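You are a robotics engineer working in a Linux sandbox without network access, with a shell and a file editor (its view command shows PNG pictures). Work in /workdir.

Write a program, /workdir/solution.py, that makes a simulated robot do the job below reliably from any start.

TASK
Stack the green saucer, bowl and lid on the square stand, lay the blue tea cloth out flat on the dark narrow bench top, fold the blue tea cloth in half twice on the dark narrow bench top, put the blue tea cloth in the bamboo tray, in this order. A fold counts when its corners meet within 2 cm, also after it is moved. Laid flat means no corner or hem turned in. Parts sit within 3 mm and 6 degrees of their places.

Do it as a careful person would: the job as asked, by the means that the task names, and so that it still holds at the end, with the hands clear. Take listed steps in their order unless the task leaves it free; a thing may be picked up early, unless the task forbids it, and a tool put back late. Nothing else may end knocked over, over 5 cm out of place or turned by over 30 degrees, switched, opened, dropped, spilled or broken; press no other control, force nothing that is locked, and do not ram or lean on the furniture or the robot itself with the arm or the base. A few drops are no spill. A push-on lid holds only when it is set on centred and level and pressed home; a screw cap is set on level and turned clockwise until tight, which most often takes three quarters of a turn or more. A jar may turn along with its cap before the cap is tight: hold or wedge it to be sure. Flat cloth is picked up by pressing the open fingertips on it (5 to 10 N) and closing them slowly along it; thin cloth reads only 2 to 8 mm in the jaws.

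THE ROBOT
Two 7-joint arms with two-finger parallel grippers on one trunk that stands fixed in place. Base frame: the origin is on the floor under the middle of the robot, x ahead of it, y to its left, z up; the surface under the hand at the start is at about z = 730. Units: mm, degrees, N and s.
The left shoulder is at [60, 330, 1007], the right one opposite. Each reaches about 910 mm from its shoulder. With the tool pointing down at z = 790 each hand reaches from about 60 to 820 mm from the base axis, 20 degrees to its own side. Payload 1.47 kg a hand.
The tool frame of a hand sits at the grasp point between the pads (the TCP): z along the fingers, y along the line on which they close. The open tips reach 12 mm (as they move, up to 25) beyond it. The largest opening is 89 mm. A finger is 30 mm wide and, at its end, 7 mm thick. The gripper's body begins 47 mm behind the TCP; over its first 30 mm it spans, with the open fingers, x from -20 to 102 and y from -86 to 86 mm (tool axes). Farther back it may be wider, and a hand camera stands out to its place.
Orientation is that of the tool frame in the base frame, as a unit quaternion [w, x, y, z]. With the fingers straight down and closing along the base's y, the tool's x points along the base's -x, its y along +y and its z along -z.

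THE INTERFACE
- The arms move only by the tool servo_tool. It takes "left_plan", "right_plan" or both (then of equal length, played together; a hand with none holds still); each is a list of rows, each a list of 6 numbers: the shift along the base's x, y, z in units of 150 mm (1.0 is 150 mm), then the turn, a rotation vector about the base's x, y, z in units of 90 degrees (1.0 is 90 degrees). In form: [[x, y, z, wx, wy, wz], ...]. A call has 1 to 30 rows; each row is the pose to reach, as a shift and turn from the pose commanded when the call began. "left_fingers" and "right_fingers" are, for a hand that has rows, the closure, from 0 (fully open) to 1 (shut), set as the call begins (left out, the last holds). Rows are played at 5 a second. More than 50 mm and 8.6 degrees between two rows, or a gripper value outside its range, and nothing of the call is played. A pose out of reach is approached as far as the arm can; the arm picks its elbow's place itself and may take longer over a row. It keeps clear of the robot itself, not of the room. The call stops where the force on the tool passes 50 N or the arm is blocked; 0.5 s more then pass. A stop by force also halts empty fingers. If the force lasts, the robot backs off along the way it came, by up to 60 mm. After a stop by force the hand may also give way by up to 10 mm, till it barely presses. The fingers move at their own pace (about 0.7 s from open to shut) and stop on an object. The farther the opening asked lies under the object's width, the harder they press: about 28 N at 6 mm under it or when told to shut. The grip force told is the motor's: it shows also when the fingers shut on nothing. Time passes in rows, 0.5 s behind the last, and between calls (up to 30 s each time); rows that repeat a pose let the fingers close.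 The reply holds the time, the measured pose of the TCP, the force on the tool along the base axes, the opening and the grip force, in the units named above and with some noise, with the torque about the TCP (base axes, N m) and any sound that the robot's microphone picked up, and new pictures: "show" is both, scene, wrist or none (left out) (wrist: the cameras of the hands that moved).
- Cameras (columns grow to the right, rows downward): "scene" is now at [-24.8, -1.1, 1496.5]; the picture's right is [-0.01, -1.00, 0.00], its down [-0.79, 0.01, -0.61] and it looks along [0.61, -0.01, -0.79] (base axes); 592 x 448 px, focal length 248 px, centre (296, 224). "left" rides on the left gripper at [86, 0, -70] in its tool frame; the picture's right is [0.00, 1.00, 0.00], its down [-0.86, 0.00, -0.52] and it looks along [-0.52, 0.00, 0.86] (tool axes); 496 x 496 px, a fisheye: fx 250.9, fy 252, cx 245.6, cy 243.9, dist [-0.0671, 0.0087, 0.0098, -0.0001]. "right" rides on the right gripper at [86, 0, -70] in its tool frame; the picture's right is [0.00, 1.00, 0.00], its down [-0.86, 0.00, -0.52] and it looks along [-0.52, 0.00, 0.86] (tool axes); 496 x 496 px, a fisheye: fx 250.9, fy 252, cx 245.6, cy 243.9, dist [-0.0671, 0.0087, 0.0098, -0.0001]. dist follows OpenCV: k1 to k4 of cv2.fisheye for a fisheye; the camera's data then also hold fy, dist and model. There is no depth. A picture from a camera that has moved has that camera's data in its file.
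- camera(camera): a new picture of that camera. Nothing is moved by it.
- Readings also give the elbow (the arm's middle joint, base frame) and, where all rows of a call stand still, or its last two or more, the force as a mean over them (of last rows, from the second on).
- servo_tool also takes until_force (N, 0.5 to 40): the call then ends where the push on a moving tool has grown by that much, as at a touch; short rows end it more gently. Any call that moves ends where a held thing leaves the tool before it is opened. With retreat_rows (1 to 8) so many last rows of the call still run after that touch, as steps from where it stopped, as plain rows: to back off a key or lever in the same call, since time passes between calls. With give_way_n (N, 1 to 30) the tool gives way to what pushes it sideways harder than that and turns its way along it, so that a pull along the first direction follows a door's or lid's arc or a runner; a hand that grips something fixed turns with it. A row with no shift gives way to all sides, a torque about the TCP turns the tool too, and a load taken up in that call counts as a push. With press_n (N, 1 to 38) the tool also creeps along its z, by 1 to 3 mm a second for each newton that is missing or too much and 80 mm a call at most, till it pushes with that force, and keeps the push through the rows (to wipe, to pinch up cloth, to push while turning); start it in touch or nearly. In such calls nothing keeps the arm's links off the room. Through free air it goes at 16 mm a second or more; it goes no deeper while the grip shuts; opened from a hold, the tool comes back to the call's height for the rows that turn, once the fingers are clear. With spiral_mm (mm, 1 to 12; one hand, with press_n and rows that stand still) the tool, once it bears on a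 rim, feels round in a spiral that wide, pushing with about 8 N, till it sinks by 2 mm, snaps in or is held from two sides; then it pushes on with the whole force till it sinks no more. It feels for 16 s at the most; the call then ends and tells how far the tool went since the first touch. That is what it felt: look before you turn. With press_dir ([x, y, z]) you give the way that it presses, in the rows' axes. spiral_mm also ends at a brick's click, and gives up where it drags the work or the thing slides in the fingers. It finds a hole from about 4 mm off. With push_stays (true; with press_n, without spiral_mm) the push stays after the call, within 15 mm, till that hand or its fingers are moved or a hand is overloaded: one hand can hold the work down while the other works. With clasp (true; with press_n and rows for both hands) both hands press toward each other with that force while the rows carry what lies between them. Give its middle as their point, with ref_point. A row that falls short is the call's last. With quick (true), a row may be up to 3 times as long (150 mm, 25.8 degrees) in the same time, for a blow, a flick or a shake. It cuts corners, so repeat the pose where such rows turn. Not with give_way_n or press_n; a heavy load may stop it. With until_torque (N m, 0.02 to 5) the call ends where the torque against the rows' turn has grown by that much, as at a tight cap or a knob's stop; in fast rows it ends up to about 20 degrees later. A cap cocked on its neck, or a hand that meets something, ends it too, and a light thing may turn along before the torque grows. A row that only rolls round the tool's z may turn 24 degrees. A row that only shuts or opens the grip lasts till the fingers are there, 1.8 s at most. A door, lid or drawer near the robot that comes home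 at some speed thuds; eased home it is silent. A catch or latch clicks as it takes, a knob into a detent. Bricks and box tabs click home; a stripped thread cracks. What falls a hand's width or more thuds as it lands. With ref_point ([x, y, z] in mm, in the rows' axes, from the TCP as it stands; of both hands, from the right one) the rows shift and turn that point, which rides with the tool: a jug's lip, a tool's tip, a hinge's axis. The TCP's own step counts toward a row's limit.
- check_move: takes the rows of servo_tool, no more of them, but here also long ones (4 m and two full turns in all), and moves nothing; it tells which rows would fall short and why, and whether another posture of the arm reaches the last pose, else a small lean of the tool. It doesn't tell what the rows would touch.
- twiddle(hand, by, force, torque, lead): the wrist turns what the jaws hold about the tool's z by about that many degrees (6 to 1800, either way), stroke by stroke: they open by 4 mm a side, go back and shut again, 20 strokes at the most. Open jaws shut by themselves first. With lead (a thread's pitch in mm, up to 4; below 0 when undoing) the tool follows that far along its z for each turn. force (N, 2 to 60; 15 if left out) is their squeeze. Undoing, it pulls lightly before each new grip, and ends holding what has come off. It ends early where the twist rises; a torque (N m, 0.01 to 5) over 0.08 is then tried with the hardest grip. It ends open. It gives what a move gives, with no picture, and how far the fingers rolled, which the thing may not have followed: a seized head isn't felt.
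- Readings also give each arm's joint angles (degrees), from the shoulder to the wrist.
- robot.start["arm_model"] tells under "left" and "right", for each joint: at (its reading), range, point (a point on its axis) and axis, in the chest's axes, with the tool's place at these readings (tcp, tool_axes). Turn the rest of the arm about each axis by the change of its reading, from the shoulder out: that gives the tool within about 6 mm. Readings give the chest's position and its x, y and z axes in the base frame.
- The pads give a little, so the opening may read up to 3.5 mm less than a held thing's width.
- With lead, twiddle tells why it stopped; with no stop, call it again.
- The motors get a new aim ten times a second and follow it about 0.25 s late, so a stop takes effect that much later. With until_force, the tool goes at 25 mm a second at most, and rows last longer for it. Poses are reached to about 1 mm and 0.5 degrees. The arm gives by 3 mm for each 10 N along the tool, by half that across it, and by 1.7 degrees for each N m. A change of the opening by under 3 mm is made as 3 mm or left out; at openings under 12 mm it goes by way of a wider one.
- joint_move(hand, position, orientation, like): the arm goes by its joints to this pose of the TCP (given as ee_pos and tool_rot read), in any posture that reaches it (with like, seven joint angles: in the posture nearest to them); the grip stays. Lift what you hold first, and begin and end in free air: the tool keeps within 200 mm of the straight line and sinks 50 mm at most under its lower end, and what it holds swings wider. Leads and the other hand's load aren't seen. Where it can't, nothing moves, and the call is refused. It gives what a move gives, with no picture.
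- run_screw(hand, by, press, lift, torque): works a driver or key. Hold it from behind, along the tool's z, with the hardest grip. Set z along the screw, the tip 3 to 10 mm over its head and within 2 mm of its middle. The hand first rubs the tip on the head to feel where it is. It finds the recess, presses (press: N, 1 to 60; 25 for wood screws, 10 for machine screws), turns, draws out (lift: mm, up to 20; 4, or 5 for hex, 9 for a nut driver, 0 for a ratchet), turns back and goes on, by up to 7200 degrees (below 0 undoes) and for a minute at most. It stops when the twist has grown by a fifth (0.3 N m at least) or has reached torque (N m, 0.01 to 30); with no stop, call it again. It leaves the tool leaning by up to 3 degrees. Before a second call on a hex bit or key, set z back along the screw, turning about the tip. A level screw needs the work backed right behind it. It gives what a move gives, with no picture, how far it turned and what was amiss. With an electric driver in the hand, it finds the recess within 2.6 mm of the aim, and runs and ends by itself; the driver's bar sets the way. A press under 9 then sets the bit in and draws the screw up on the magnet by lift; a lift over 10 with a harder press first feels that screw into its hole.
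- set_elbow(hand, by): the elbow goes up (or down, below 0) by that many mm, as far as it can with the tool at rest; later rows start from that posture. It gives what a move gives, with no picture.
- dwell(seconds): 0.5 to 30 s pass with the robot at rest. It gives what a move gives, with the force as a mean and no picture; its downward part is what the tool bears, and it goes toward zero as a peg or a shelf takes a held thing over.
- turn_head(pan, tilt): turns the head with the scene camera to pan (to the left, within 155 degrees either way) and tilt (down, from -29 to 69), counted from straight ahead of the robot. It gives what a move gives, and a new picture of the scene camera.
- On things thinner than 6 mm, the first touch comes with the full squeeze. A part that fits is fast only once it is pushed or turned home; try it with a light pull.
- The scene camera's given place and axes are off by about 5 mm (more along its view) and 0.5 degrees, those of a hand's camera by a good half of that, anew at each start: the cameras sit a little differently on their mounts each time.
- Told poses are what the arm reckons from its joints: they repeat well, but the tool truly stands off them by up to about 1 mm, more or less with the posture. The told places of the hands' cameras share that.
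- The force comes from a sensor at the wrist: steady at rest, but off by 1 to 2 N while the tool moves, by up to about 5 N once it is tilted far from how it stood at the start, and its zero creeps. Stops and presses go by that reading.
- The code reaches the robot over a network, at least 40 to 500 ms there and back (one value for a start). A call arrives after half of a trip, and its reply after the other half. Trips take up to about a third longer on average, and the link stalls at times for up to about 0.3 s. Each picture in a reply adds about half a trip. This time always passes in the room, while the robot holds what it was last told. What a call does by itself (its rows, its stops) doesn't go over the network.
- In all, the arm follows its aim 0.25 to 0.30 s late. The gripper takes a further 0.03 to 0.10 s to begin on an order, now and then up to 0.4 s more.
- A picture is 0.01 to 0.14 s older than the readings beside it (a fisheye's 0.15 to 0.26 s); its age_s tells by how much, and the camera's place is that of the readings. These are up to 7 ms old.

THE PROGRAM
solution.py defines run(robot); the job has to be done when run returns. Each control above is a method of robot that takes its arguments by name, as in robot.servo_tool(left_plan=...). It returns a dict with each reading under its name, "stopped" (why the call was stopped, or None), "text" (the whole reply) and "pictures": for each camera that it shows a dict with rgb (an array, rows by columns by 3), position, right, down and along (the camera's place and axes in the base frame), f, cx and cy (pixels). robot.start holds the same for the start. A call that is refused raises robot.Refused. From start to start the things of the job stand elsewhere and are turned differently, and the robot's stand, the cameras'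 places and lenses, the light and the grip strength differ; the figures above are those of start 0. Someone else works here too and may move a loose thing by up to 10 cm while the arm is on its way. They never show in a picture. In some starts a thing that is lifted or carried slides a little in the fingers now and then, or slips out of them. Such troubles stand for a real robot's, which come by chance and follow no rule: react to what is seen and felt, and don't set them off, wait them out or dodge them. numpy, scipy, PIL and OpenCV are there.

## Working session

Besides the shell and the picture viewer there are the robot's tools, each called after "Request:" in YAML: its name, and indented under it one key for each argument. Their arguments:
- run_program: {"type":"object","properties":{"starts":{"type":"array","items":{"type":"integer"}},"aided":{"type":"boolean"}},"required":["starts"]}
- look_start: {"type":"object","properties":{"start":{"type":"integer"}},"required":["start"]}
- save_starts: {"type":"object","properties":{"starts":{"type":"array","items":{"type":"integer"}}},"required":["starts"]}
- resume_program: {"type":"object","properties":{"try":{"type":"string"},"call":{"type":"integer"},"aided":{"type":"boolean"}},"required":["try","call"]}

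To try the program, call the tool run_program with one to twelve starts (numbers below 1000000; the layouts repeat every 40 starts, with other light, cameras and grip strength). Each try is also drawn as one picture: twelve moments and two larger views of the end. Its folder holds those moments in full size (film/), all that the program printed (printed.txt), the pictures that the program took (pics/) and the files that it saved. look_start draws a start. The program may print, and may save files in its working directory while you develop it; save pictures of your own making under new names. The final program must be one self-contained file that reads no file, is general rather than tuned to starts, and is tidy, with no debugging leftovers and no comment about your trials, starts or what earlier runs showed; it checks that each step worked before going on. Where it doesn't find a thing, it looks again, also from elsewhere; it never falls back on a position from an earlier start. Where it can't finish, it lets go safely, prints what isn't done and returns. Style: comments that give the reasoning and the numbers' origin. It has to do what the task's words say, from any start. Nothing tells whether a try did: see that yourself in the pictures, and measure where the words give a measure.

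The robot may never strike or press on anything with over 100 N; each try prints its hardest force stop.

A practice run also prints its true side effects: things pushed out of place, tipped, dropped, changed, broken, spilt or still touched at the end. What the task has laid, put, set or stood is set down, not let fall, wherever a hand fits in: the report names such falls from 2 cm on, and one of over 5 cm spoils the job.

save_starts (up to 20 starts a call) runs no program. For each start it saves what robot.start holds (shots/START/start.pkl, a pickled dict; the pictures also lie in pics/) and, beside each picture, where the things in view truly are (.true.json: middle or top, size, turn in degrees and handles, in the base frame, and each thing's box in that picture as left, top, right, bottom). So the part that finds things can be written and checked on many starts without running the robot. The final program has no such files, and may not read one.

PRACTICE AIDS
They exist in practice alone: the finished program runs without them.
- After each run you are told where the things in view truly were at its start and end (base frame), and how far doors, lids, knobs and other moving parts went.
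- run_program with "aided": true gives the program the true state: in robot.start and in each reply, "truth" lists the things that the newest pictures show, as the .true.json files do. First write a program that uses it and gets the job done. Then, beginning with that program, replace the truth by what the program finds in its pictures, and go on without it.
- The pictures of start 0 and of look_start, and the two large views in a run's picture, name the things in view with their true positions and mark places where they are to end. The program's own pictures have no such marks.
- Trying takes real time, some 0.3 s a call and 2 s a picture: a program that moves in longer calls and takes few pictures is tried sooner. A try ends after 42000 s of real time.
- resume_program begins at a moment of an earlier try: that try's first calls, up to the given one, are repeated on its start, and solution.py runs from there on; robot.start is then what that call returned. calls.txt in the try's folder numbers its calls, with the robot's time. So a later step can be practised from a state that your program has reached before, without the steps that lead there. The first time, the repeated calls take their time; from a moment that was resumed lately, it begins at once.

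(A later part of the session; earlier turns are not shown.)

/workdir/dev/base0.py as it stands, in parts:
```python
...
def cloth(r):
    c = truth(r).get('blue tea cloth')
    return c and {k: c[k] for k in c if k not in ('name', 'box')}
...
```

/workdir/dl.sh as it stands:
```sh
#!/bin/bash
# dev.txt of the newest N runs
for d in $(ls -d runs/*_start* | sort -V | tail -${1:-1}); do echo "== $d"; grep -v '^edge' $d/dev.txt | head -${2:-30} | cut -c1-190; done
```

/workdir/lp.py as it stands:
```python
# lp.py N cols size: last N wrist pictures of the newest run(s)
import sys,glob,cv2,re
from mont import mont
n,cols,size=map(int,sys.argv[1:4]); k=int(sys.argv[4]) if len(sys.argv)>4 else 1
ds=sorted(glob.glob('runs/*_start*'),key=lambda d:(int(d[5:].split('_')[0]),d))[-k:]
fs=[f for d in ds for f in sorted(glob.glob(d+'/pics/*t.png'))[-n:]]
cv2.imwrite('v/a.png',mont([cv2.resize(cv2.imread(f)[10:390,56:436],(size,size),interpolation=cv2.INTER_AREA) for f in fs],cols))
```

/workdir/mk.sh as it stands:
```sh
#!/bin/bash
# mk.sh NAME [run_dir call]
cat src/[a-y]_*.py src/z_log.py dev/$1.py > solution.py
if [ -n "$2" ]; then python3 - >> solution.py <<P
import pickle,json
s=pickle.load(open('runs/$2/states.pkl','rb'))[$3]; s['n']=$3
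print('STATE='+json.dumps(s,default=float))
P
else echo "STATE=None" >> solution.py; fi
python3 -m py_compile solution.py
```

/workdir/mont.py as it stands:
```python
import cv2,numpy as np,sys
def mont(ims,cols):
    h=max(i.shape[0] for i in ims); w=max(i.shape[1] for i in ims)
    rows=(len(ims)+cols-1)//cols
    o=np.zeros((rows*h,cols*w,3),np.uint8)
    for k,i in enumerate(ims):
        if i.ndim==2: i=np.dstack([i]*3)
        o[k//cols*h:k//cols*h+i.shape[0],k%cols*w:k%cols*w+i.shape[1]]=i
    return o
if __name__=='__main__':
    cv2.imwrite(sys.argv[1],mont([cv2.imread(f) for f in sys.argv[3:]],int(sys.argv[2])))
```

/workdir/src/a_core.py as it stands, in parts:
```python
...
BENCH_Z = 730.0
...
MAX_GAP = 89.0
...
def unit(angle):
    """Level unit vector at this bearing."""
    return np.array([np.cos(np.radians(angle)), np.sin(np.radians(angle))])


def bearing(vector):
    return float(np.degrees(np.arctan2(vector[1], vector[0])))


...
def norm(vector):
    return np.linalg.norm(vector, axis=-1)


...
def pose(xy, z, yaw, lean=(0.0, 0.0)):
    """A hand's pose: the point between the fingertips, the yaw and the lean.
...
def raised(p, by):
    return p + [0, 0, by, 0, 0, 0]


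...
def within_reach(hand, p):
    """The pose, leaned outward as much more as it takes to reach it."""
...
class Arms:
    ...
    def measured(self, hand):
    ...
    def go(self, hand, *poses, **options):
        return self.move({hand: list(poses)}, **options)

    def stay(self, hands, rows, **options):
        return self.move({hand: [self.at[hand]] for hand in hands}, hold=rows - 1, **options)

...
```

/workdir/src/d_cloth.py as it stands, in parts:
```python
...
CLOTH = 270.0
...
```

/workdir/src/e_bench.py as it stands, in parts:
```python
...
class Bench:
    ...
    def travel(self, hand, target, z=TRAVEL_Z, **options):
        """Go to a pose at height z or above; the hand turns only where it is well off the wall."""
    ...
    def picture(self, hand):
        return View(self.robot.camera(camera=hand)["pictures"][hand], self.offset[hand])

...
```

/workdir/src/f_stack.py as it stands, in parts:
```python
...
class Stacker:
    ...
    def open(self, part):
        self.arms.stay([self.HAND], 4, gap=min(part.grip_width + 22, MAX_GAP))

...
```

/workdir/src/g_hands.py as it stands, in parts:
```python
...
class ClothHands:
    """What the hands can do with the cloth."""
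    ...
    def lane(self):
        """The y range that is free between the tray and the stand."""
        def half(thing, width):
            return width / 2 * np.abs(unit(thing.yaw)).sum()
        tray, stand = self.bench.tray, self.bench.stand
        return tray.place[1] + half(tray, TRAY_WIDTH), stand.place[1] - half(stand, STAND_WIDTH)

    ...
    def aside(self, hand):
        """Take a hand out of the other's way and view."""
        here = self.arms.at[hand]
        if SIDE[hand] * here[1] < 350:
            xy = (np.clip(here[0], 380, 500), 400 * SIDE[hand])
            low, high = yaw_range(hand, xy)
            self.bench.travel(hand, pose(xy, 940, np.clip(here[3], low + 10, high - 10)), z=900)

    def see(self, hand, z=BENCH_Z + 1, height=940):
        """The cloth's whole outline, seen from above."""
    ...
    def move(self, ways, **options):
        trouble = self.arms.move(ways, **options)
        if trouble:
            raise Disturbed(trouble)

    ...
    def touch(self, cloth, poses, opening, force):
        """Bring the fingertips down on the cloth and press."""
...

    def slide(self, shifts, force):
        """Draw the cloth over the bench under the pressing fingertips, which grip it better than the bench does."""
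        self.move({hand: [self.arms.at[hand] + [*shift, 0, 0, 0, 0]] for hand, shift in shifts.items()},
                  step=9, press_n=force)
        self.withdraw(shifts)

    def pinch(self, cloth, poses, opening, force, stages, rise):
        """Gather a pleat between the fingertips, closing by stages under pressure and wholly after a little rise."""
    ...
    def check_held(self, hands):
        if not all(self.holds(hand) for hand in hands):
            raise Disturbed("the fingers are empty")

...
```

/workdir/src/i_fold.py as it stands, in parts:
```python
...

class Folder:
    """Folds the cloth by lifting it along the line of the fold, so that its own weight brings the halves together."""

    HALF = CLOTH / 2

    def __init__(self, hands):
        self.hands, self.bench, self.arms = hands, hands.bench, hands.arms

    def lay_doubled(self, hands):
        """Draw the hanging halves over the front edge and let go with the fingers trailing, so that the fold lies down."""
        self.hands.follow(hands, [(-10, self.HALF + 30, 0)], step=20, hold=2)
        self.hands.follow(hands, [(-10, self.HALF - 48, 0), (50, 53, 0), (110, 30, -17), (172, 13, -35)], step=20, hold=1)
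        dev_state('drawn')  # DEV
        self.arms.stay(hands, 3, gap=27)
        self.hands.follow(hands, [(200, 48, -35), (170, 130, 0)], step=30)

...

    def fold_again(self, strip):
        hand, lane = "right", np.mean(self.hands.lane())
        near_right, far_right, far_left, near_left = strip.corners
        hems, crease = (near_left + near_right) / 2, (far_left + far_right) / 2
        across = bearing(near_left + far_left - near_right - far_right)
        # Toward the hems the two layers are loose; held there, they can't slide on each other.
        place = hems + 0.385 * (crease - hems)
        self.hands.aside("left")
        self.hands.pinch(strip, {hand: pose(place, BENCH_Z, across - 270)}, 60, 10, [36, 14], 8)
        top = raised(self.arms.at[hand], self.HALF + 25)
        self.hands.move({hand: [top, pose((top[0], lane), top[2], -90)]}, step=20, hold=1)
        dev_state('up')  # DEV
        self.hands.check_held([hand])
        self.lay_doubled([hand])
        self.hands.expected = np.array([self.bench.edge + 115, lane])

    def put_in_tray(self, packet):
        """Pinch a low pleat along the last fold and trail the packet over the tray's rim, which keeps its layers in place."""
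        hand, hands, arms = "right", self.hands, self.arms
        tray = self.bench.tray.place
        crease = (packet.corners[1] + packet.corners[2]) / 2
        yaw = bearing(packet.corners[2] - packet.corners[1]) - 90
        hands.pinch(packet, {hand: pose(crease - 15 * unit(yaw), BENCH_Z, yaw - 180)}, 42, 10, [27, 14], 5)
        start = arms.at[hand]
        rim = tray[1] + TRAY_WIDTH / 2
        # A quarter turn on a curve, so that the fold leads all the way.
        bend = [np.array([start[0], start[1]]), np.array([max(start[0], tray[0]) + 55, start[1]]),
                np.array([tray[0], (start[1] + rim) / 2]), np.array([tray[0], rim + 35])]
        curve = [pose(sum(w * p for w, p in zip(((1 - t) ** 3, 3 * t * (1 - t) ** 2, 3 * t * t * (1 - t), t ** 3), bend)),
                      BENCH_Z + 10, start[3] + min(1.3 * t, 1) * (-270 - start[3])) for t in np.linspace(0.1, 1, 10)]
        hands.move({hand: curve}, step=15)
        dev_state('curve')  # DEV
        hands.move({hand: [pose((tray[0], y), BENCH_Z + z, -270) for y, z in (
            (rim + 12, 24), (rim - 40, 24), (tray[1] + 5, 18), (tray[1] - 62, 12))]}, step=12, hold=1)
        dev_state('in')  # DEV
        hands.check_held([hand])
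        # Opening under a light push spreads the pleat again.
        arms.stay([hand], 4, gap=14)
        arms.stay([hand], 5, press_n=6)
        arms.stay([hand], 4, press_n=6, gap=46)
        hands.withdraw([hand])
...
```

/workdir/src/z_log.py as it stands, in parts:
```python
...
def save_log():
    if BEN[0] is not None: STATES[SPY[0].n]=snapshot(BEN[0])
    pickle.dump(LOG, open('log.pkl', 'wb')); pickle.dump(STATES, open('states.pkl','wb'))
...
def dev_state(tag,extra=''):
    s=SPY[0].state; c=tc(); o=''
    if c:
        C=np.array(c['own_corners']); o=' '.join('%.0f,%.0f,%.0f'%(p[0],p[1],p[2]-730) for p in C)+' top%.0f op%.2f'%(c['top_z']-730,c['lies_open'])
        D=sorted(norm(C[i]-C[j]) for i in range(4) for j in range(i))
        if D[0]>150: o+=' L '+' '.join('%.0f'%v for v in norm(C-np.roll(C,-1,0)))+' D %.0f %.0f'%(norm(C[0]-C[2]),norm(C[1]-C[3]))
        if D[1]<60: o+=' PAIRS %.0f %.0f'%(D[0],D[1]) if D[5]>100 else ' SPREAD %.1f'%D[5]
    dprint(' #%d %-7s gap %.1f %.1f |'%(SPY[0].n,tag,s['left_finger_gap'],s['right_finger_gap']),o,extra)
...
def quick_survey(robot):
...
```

View /workdir/v/a.png

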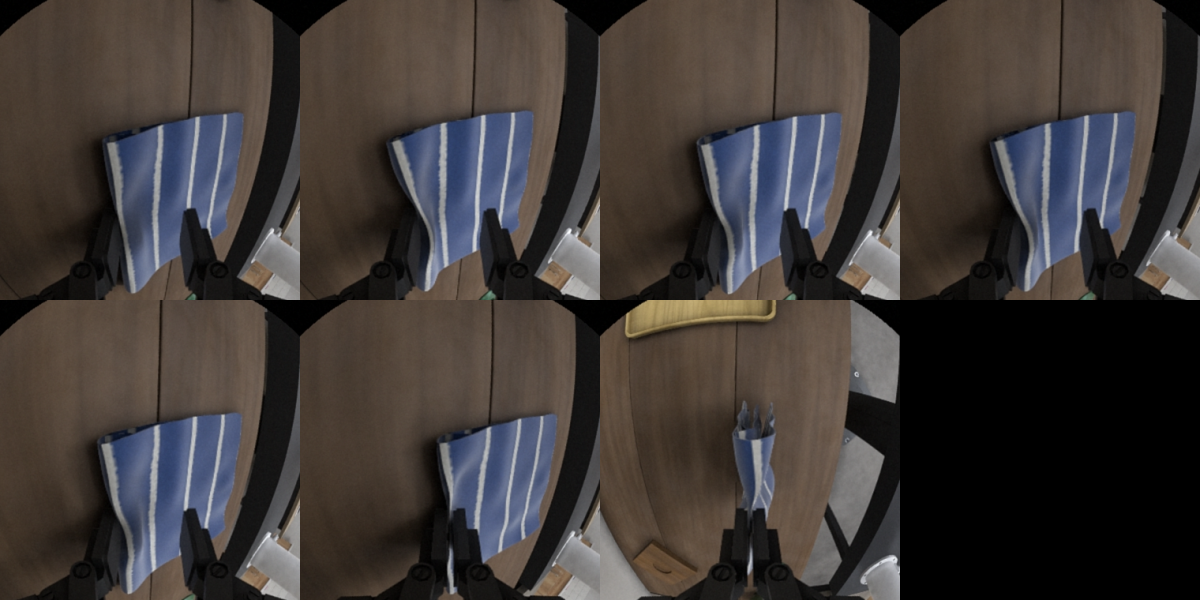

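```bash
cd /workdir && python3 - <<'P'
s=open('src/i_fold.py').read()
i=s.index("    def fold_again(self, strip):")
s=s[:i]+'''    def fold_again(self, strip):
        """Lift the strip by its middle and lay it down with the new fold toward the tray."""
        hand, hands, tray = "right", self.hands, self.bench.tray.place
        near_right, far_right, far_left, near_left = strip.corners
        hems, crease = (near_left + near_right) / 2, (far_left + far_right) / 2
        across = bearing(near_left + far_left - near_right - far_right)
        # Toward the hems the two layers are loose; held there, they can't slide on each other.
        place = hems + 0.38 * (crease - hems)
        hands.aside("left")
        # From wide open, the pleat's ridge rises above the pads. Squeezed, it would force the inner layer out.
        hands.pinch(strip, {hand: pose(place, BENCH_Z, across - 270)}, MAX_GAP, 10, [75, 58, 36, 14, 0], 4)
        x, end = tray[0] - 0.12 * self.HALF, hands.lane()[0] + 112

        def way(*stops):
            return {hand: [within_reach(hand, pose((x, end + y), BENCH_Z + z, -180, (0, lean))) for y, z, lean in stops]}

        hands.move({hand: [raised(self.arms.at[hand], 115)] + way((125, 115, 0))[hand]}, step=20, hold=2)
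        dev_state('up')  # DEV
        hands.check_held([hand])
        hands.move(way((120, 103, 0), (95, 85, 0), (65, 58, 5), (30, 32, 20), (0, 13, 35)), step=15, hold=1)
        dev_state('drawn')  # DEV
        self.arms.stay([hand], 3, gap=27)
        hands.move(way((-28, 48, 35), (0, 130, 0)), step=30)
        hands.expected = np.array([tray[0], end + 25])

    def put_in_tray(self, packet):
        """Take the last fold by its two faces and trail the packet over the tray's rim."""
        hand, hands, arms, tray = "right", self.hands, self.arms, self.bench.tray.place
        near_right, far_right, far_left, near_left = packet.corners
        fold = near_right + 0.45 * (far_right - near_right)
        back = bearing(far_right - near_right) + 90

        def at(xy, z, gap, back=back, lean=35):
            """The pose that has the lower pad's edge at this place."""
            return pose(xy + gap / 2 * unit(lean)[0] * unit(back), BENCH_Z + z + gap / 2 * unit(lean)[1],
                        back - 270, lean * unit(back))

        def beside(by, z, gap=40):
            return at(fold + by * unit(back), z, gap)

        self.bench.travel(hand, beside(-12, 60), z=820, gap=40)
        hands.move({hand: [beside(-12, 10)]}, step=20, hold=1)
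        arms.go(hand, beside(-12, -2), step=3, until_force=2)
        floor = arms.measured(hand)[2] - beside(0, 0)[2] + 1
        hands.move({hand: [beside(-12, floor), beside(16, floor), beside(24, floor + 8)]}, step=6, hold=1)
        dev_state('under'); self.bench.picture(hand)  # DEV
        hands.move({hand: [beside(24, floor + 8, 0)]}, step=10, gap=0, hold=3)
        dev_state('shut'); self.bench.picture(hand)  # DEV
        hands.check_held([hand])
        x, rim = tray[0] - 0.05 * self.HALF, hands.lane()[0]
        stops = [(rim + 45, 38), (rim - 30, 38), (rim - 100, 26), (tray[1] - 63, 16)]
        hands.move({hand: [at(np.array([x, y]), z, 0, 90) for y, z in stops]}, step=12, hold=1)
        dev_state('in'); self.bench.picture(hand)  # DEV
        end = np.array([x, stops[-1][0]])
        hands.move({hand: [at(end, 16, 24, 90)]}, gap=24, hold=2)
        hands.move({hand: [at(end - [0, 25], 40, 24, 90), at(end, 130, 24, 90, 0)]}, step=15)
        hands.expected = tray[:2]
'''
s=s.replace("HALF = CLOTH / 2","HALF = 140.0")
s=s.replace("(-10, self.HALF + 30, 0)","(-10, 165, 0)").replace("(-10, self.HALF - 48, 0)","(-10, 87, 0)")
open('src/i_fold.py','w').write(s)
P
./mk.sh f3 043_start5 97
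```

```text
(no output)
```

Request:
resume_program:
  try: "043_start5"
  call: 97
  aided: true

```text
start 5: the program ran to its end; ended at 296 s after 33 calls; force stops 0; side effects: none; picture: runs/055_start5/film.png
truly, at the start (base frame, mm): square brewing stand middle [564.0, 241.0, 737.0], turned 133.0 degrees; green saucer middle [523.0, 412.0, 739.0], turned -14.0 degrees; brewing bowl middle [396.0, 398.0, 753.0], turned -38.0 degrees; brewing bowl lid middle [372.0, 276.0, 743.0], turned -160.0 degrees; blue tea cloth middle [547.0, -3.0, 748.0], its own corners [[526.0, -46.0, 733.0], [513.0, 74.0, 731.0], [614.0, 91.0, 731.0], [568.0, -135.0, 731.0]], 35% lying open; dark narrow bench top top [524.0, -265.0, 730.0], turned -90.0 degrees; cloth tray top [500.0, -255.0, 735.0], turned -90.0 degrees; bamboo tray middle [500.0, -255.0, 739.0], turned -90.0 degrees
truly, at the end (base frame, mm): square brewing stand middle [624.0, 280.0, 737.0], turned 133.0 degrees; green saucer middle [523.0, 412.0, 739.0], turned -14.0 degrees; brewing bowl middle [396.0, 398.0, 753.0], turned -38.0 degrees; brewing bowl lid middle [372.0, 276.0, 743.0], turned -160.0 degrees; blue tea cloth middle [502.0, -261.0, 739.0], its own corners [[429.0, -204.0, 736.0], [435.0, -201.0, 739.0], [441.0, -188.0, 736.0], [450.0, -188.0, 736.0]], 27% lying open; dark narrow bench top top [524.0, -265.0, 730.0], turned -90.0 degrees; cloth tray top [500.0, -255.0, 735.0], turned -90.0 degrees; bamboo tray middle [500.0, -255.0, 739.0], turned -90.0 degrees; upper lantern storey middle [410.0, -455.0, 750.0], turned -90.0 degrees; large lantern roof middle [535.0, -500.0, 753.0], turned -90.0 degrees; lotus bud middle [427.0, 712.0, 796.0], turned -90.0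 degrees; finished pagoda lantern middle [677.0, -530.0, 869.0], turned -90.0 degrees; small pink petal middle [288.0, 697.0, 769.0], turned 0.0 degrees; small pink petal middle [358.0, 731.0, 769.0], turned 0.0 degrees; lantern floor middle [410.0, -555.0, 745.0], turned -90.0 degrees; petal rack middle [353.0, 765.0, 740.0], turned -90.0 degrees
```

```bash
cd /workdir && ./dl.sh; python3 lp.py 5 5 300
```

```text
== runs/055_start5
 #99 see     gap 26.9 26.9 | 350,-140,6 352,134,3 353,137,1 350,-140,3 top6 op0.53 PAIRS 3 4 | d 142 141 w 280 279 dent 5.6
 #111 pinched gap 26.9 2.6 | 347,-93,5 354,94,3 356,108,2 350,-101,3 top41 op0.38 PAIRS 9 14 
 #112 up      gap 26.9 2.6 | 426,62,20 437,88,17 437,85,2 435,77,3 top152 op0.08 SPREAD 31.2 
 #113 drawn   gap 26.9 2.6 | 425,37,1 433,45,5 436,59,1 446,58,1 top43 op0.24 SPREAD 29.7 
 #117 see     gap 26.9 26.2 | 425,37,1 433,46,5 436,60,1 446,58,1 top28 op0.26 SPREAD 29.7 | d 142 146 w 155 140 dent 10.3
 #121 under   gap 26.9 39.7 | 423,43,1 431,52,4 434,66,1 445,64,1 top28 op0.25 SPREAD 30.4 
 #123 shut    gap 26.9 2.6 | 424,46,1 430,55,4 435,68,1 445,67,1 top27 op0.25 SPREAD 29.7 
 #125 in      gap 26.9 2.6 | 429,-204,6 435,-202,9 441,-188,6 450,-188,6 top30 op0.26 SPREAD 26.4 
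 #130 see     gap 26.9 24.3 | 429,-204,6 435,-201,9 441,-188,6 450,-188,6 top27 op0.27 SPREAD 26.4 | d 142 142 w 149 141 dent 10.7
```

View /workdir/v/a.png

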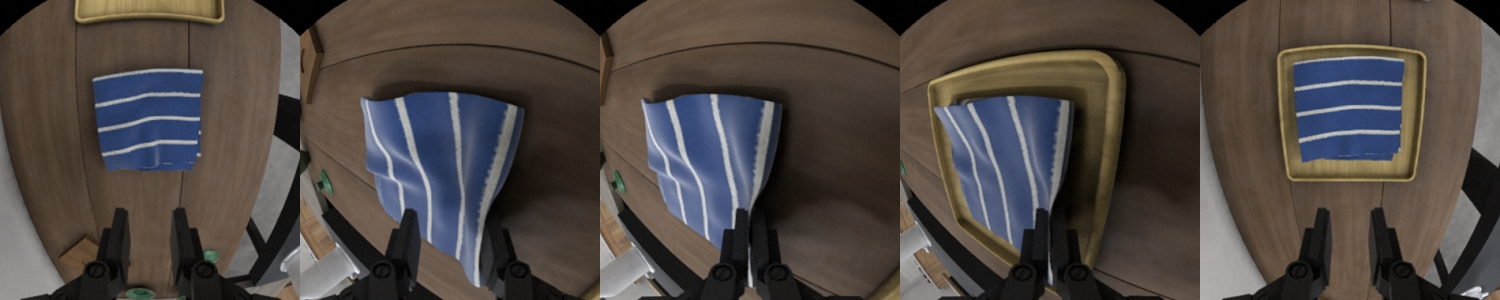

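```bash
cd /workdir && cp src/i_fold.py dev/old_fold_pleat.py && python3 - <<'P'
s=open('src/i_fold.py').read()
i=s.index("    def fold_again(self, strip):"); j=s.index("    def put_in_tray")
s=s[:i]+'''    def turn(self, cloth, by, to, jaws):
        """Turn a folded cloth under two pressing fingertips, and bring its middle to a place."""
        hand, middle = "right", cloth.corners.mean(0)
        self.hands.aside("left")
        self.hands.touch(cloth, {hand: pose(middle, BENCH_Z + 4, jaws + cloth.yaw)}, 70, 5)
        self.hands.slide({hand: to - middle}, 5, turn=by - cloth.yaw)
        self.hands.expected = to

    def fold_again(self, strip):
        """Take the end that lies at the front edge by its faces, and carry it over to the other end."""
        hand, hands, arms = "right", self.hands, self.arms
        near_right, far_right, far_left, near_left = strip.corners
        near, far = (near_left + near_right) / 2, (far_left + far_right) / 2
        ahead = bearing(far - near)

        def at(along, z, gap, lean):
            return pad_pose(near + along * unit(ahead), z, gap, ahead, lean, -90)

        gap, lean, below = 56, 28, -17
        self.bench.travel(hand, at(-12, 60, gap, lean), z=820, gap=gap)
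        hands.move({hand: [at(-12, 15, gap, lean), at(-6, below, gap, lean)]}, step=15, hold=1)
        dev_state('down'); self.bench.picture(hand)  # DEV
        arms.go(hand, at(35, below, gap, lean), step=5, until_force=2)
        edge = (arms.measured(hand)[:2] - at(0, 0, gap, lean)[:2]) @ unit(ahead)
        dev_state('edge%.0f' % edge); self.bench.picture(hand)  # DEV
        hands.move({hand: [at(edge - 2, below, gap, lean), at(edge - 2, 3, gap, lean), at(edge + 22, 12, gap, lean)]}, step=6, hold=1)
        dev_state('under'); self.bench.picture(hand)  # DEV
        hands.move({hand: [at(edge + 22, 12, 0, lean)]}, step=12, gap=0, hold=3)
        dev_state('shut'); self.bench.picture(hand)  # DEV
        hands.check_held([hand])
        length = norm(far - near)
        arc = [at(length / 2 - 112 * unit(a)[0], 112 * unit(a)[1], 0, 30 - a / 3) for a in range(30, 170, 20)]
        hands.move({hand: [within_reach(hand, p) for p in arc[:4]]}, step=15, hold=1)
        dev_state('top'); self.bench.picture(hand)  # DEV
        hands.move({hand: [within_reach(hand, p) for p in arc[4:] + [at(length - 18, 14, 0, -30)]]}, step=12, hold=1)
        dev_state('over'); self.bench.picture(hand)  # DEV
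        arms.stay([hand], 3, gap=24)
        hands.move({hand: [within_reach(hand, p) for p in (at(length + 10, 40, 0, -30), at(length - 20, 130, 0, 0))]}, step=15)
        hands.expected = far - 70 * unit(ahead)

'''+s[j:]
s=s.replace('''class Folder:''','''def pad_pose(xy, z, gap, toward, lean, yaw):
    """The pose that has the edge of the lower pad at a place and height, the fingers leaning toward a bearing."""
    reach, rise = gap / 2 * unit(lean)
    return pose(xy + reach * unit(toward), BENCH_Z + z + rise, toward + yaw, lean * unit(toward))


class Folder:''')
open('src/i_fold.py','w').write(s)
s=open('src/g_hands.py').read()
s=s.replace("def slide(self, shifts, force):","def slide(self, shifts, force, turn=0):").replace("[*shift, 0, 0, 0, 0]","[*shift, 0, turn, 0, 0]")
open('src/g_hands.py','w').write(s)
P
cat > dev/f11.py <<'P'
def run(robot):
    robot,B=quick_survey(robot)
    try:
        H=ClothHands(B); F=Folder(H); A=B.arms; lane=np.mean(H.lane())
        H.expected=np.array([B.edge+115,lane])
        F.turn(H.see('left',733),-90,np.array([B.edge+128,lane-15]),-180)
        F.fold_again(H.see('right',733))
        H.see('right',736,900)
    except (Failed,Disturbed) as e: print('FAILED',e)
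    finally: save_log()
P
./mk.sh f11 043_start5 97
```

```text
(no output)
```

Request:
resume_program:
  try: "043_start5"
  call: 97
  aided: true

```text
start 5: the program ran to its end; ended at 264 s after 21 calls; force stops 0; side effects: tea cloth is still touched; picture: runs/056_start5/film.png
truly, at the start (base frame, mm): square brewing stand middle [564.0, 241.0, 737.0], turned 133.0 degrees; green saucer middle [523.0, 412.0, 739.0], turned -14.0 degrees; brewing bowl middle [396.0, 398.0, 753.0], turned -38.0 degrees; brewing bowl lid middle [372.0, 276.0, 743.0], turned -160.0 degrees; blue tea cloth middle [547.0, -3.0, 748.0], its own corners [[526.0, -46.0, 733.0], [513.0, 74.0, 731.0], [614.0, 91.0, 731.0], [568.0, -135.0, 731.0]], 35% lying open; dark narrow bench top top [524.0, -265.0, 730.0], turned -90.0 degrees; cloth tray top [500.0, -255.0, 735.0], turned -90.0 degrees; bamboo tray middle [500.0, -255.0, 739.0], turned -90.0 degrees
truly, at the end (base frame, mm): square brewing stand middle [624.0, 280.0, 737.0], turned 133.0 degrees; green saucer middle [523.0, 412.0, 739.0], turned -14.0 degrees; brewing bowl middle [396.0, 398.0, 753.0], turned -38.0 degrees; brewing bowl lid middle [372.0, 276.0, 743.0], turned -160.0 degrees; blue tea cloth middle [431.0, -14.0, 733.0], its own corners [[316.0, 40.0, 760.0], [558.0, 63.0, 733.0], [561.0, 62.0, 731.0], [311.0, 36.0, 758.0]], 47% lying open; dark narrow bench top top [524.0, -265.0, 730.0], turned -90.0 degrees; cloth tray top [500.0, -255.0, 735.0], turned -90.0 degrees; bamboo tray middle [500.0, -255.0, 739.0], turned -90.0 degrees; lotus bud middle [427.0, 712.0, 796.0], turned -90.0 degrees; small pink petal middle [288.0, 697.0, 769.0], turned 0.0 degrees; small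 pink petal middle [358.0, 731.0, 769.0], turned 0.0 degrees; petal rack middle [353.0, 765.0, 740.0], turned -90.0 degrees; small pink petal middle [288.0, 765.0, 769.0], turned 0.0 degrees; brass incense cup middle [503.0, 770.0, 739.0], turned -90.0 degrees; small pink petal middle [358.0, 799.0, 769.0], turned 0.0 degrees
FAILED the fingers are empty
```

```bash
cd /workdir && ./dl.sh; python3 lp.py 8 4 300
```

```text
== runs/056_start5
 #99 see     gap 26.9 26.9 | 350,-140,6 352,134,3 353,137,1 350,-140,3 top6 op0.53 PAIRS 3 4 | d 142 141 w 280 279 dent 5.6
 #108 see     gap 26.9 70.1 | 286,37,5 558,63,3 561,62,1 286,37,2 top6 op0.51 PAIRS 3 4 | d 261 277 w 144 142 dent 4.1
 #111 down    gap 26.9 56.0 | 286,37,5 558,63,3 561,62,1 286,37,2 top6 op0.51 PAIRS 3 4 
 #113 edge-1  gap 26.9 56.0 | 286,37,5 558,63,3 561,62,1 286,37,2 top6 op0.51 PAIRS 3 4 
 #115 under   gap 26.9 56.0 | 312,39,31 558,63,3 561,62,1 311,38,29 top31 op0.47 PAIRS 2 4 
 #117 shut    gap 26.9 0.0 | 316,40,30 558,63,3 561,62,1 312,36,28 top30 op0.47 PAIRS 4 6 
```

View /workdir/v/a.png

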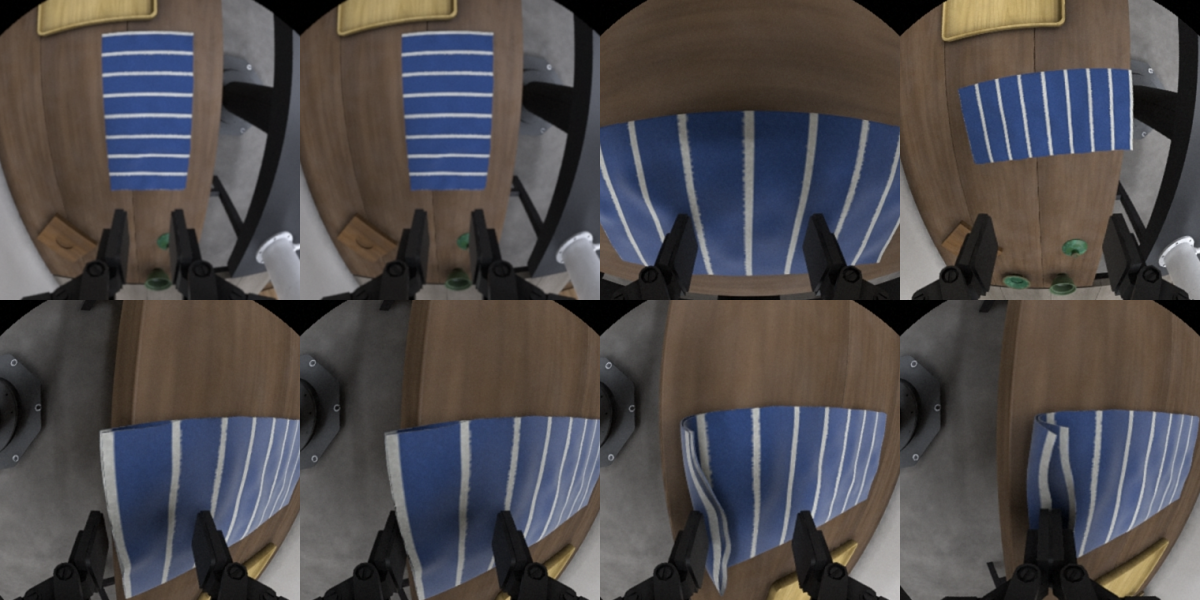

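```bash
cd /workdir; wc -l src/*.py; cat src/a_core.py
```

```text
  188 src/a_core.py
  121 src/b_view.py
  128 src/c_find.py
  130 src/d_cloth.py
  140 src/e_bench.py
  196 src/f_stack.py
  141 src/g_hands.py
  175 src/h_spread.py
  114 src/i_fold.py
   84 src/z_log.py
 1417 total
"""Stack a tea set, then spread, fold and put away a tea cloth.

Lengths are in mm, angles in degrees and forces in N, all in the base frame.
"""
from typing import NamedTuple

import cv2
import numpy as np
from scipy import ndimage
from scipy.optimize import least_squares, minimize
from scipy.spatial.transform import Rotation

HANDS = ("left", "right")
SIDE = {"left": 1, "right": -1}
SHOULDER = {"left": np.array([60.0, 330.0]), "right": np.array([60.0, -330.0])}
BENCH_Z = 730.0
BENCH_DEPTH = 447.0         # from the front edge to the wall behind
MAX_GAP = 89.0
TIP = 25.0                  # nearly shut fingertips end this far beyond the TCP
CAMERA = (86.0, 0.0, -70.0)  # in the tool frame
UPRIGHT_REACH = 700.0       # from the shoulder with the tool upright: 649 of arm + 76 of wrist, less a reserve
WRIST_HEIGHT = 272.0        # from the fingertips back to the wrist's bend


class Failed(Exception):
    """A step could not be done; the message says which and why."""


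def unit(angle):
    """Level unit vector at this bearing."""
    return np.array([np.cos(np.radians(angle)), np.sin(np.radians(angle))])


def bearing(vector):
    return float(np.degrees(np.arctan2(vector[1], vector[0])))


def wrap(angle, period=360.0):
    return (angle + period / 2) % period - period / 2


def norm(vector):
    return np.linalg.norm(vector, axis=-1)


# ---------------------------------------------------------------- moving the arms

def pose(xy, z, yaw, lean=(0.0, 0.0)):
    """A hand's pose: the point between the fingertips, the yaw and the lean.

    At yaw 0 the jaws close along y and the camera is on the robot's side. Yaw
    is not wrapped, so a move turns the way that the last joint allows. Lean is
    a level vector: where the fingers point, and by how many degrees.
    """
    return np.array([xy[0], xy[1], z, yaw, lean[0], lean[1]], float)


def raised(p, by):
    return p + [0, 0, by, 0, 0, 0]


def axes_of(p):
    """The tool's axes, as columns, at this pose."""
    turn = Rotation.from_rotvec([p[5], -p[4], 0], degrees=True) * Rotation.from_euler("z", p[3], degrees=True)
    return turn.as_matrix() @ np.diag([-1.0, 1.0, -1.0])


def tcp_of(p):
    return p[:3] - TIP * axes_of(p)[:, 2]


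def yaw_range(hand, xy):
    """Yaws that the last joint allows: all but those that point the camera at the shoulder."""
    out = bearing(np.asarray(xy) - SHOULDER[hand])
    return (out + 12, out + 348) if hand == "left" else (out - 348, out - 12)


def lean_to_reach(hand, xy, z=BENCH_Z):
    """The least outward lean that brings this point into reach."""
    out = np.asarray(xy) - SHOULDER[hand]
    # A raised wrist leaves less of the arm's 649 mm for the level reach.
    lost = 649 - np.sqrt(max(649 ** 2 - (z + WRIST_HEIGHT - 1007) ** 2, 0))
    missing = max(norm(out) + lost - UPRIGHT_REACH, 0)
    return out / norm(out) * np.degrees(np.arcsin(min(missing / (WRIST_HEIGHT - 25), 0.6)))


def within_reach(hand, p):
    """The pose, leaned outward as much more as it takes to reach it."""
    need = lean_to_reach(hand, p[:2], p[2])
    if not need.any():
        return p
    out = need / norm(need)
    return pose(p, p[2], p[3], p[4:] + out * max(norm(need) - p[4:] @ out, 0))


class Arms:
    """Moves the hands through lists of poses and keeps the newest readings."""

    def __init__(self, robot):
        self.robot = robot
        self.readings = dict(robot.start)
        self.at = {}
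        for hand in HANDS:
            # The last joint's sign tells at which end of its range the hand starts.
            wound = self.readings[hand + "_joint angles"][6] > 0
            self.at[hand] = pose((0, 0), 0, 360.0 * SIDE[hand] * wound)
            self.sync(hand)

    def gap(self, hand):
        return self.readings[hand + "_finger_gap"]

    def push(self, hand):
        """Upward force on the tool."""
        return self.readings[hand + "_contact_force"][2]

    def axes(self, hand):
        w, x, y, z = self.readings[hand + "_tool_rot"]
        return Rotation.from_quat([x, y, z, w]).as_matrix()

    def measured(self, hand):
        axes = self.axes(hand)
        level = axes[:2, 2]
        lean = level / max(norm(level), 1e-9) * np.degrees(np.arccos(np.clip(-axes[2, 2], -1, 1)))
        upright = Rotation.from_rotvec([lean[1], -lean[0], 0], degrees=True).inv().as_matrix() @ axes
        yaw = self.at[hand][3] + wrap(bearing(-upright[:2, 0]) - self.at[hand][3])
        tip = np.array(self.readings[hand + "_ee_pos"]) + TIP * axes[:, 2]
        return pose(tip, tip[2], yaw, lean)

    def sync(self, hand):
        self.at[hand] = self.measured(hand)

    def _rows(self, ways, step):
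        """Cut the ways into rows within the limits of 50 mm and 8.6 degrees, the hands in step."""
        rows = {hand: [] for hand in ways}
        last = {hand: self.at[hand] for hand in ways}
        for targets in zip(*ways.values()):
            count = 1
            for hand, target in zip(ways, targets):
                change = target - last[hand]
                turn = abs(change[3]) + norm(change[4:])
                count = max(count, np.ceil(norm(change[:3]) / step), np.ceil(turn / 8.2))
            for hand, target in zip(ways, targets):
                rows[hand] += list(np.linspace(last[hand], target, int(count) + 1)[1:])
                last[hand] = target
        return rows

    def _plan(self, hand, rows):
        origin, axes = tcp_of(self.at[hand]), axes_of(self.at[hand])
        return [[*((tcp_of(p) - origin) / 150).tolist(),
                 *(Rotation.from_matrix(axes_of(p) @ axes.T).as_rotvec(degrees=True) / 90).tolist()] for p in rows]

    def move(self, ways, step=40.0, gap=None, hold=0, **options):
        """Play {hand: [poses]} at `step` mm a row. Returns why it ended early, or None."""
        rows = self._rows(ways, step)
        rows = {hand: r + r[-1:] * hold for hand, r in rows.items()}
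        while any(rows.values()):
            # A rotation vector can't tell a turn of over half a circle, so long turns take more calls.
            count = min(sum(abs(p[3] - self.at[hand][3]) < 150 for p in r[:30]) for hand, r in rows.items())
            call = dict(options)
            for hand in rows:
                call[hand + "_plan"] = self._plan(hand, rows[hand][:count])
                if gap is not None:
                    call[hand + "_fingers"] = float(np.clip(1 - gap / MAX_GAP, 0, 1))
            reply = self.robot.servo_tool(**call)
            self.readings.update(reply)
            gap = None
            trouble = reply["stopped"] or ("out of reach" if "out of reach" in reply["text"] else None)
            for hand in rows:
                self.at[hand], rows[hand] = rows[hand][count - 1], rows[hand][count:]
                if trouble or "press_n" in options:
                    self.sync(hand)
            if trouble:
                return trouble
        return None

    def go(self, hand, *poses, **options):
        return self.move({hand: list(poses)}, **options)

    def stay(self, hands, rows, **options):
        return self.move({hand: [self.at[hand]] for hand in hands}, hold=rows - 1, **options)

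    def settle_posture(self, hand, target, like):
        """Go to a pose by the joints, so that all later moves begin from a known elbow and wrist."""
        x, y, z, w = Rotation.from_matrix(axes_of(target)).as_quat()
        self.readings.update(self.robot.joint_move(
            hand=hand, position=tcp_of(target).tolist(), orientation=[w, x, y, z], like=like))
        self.at[hand] = target
        self.sync(hand)
```

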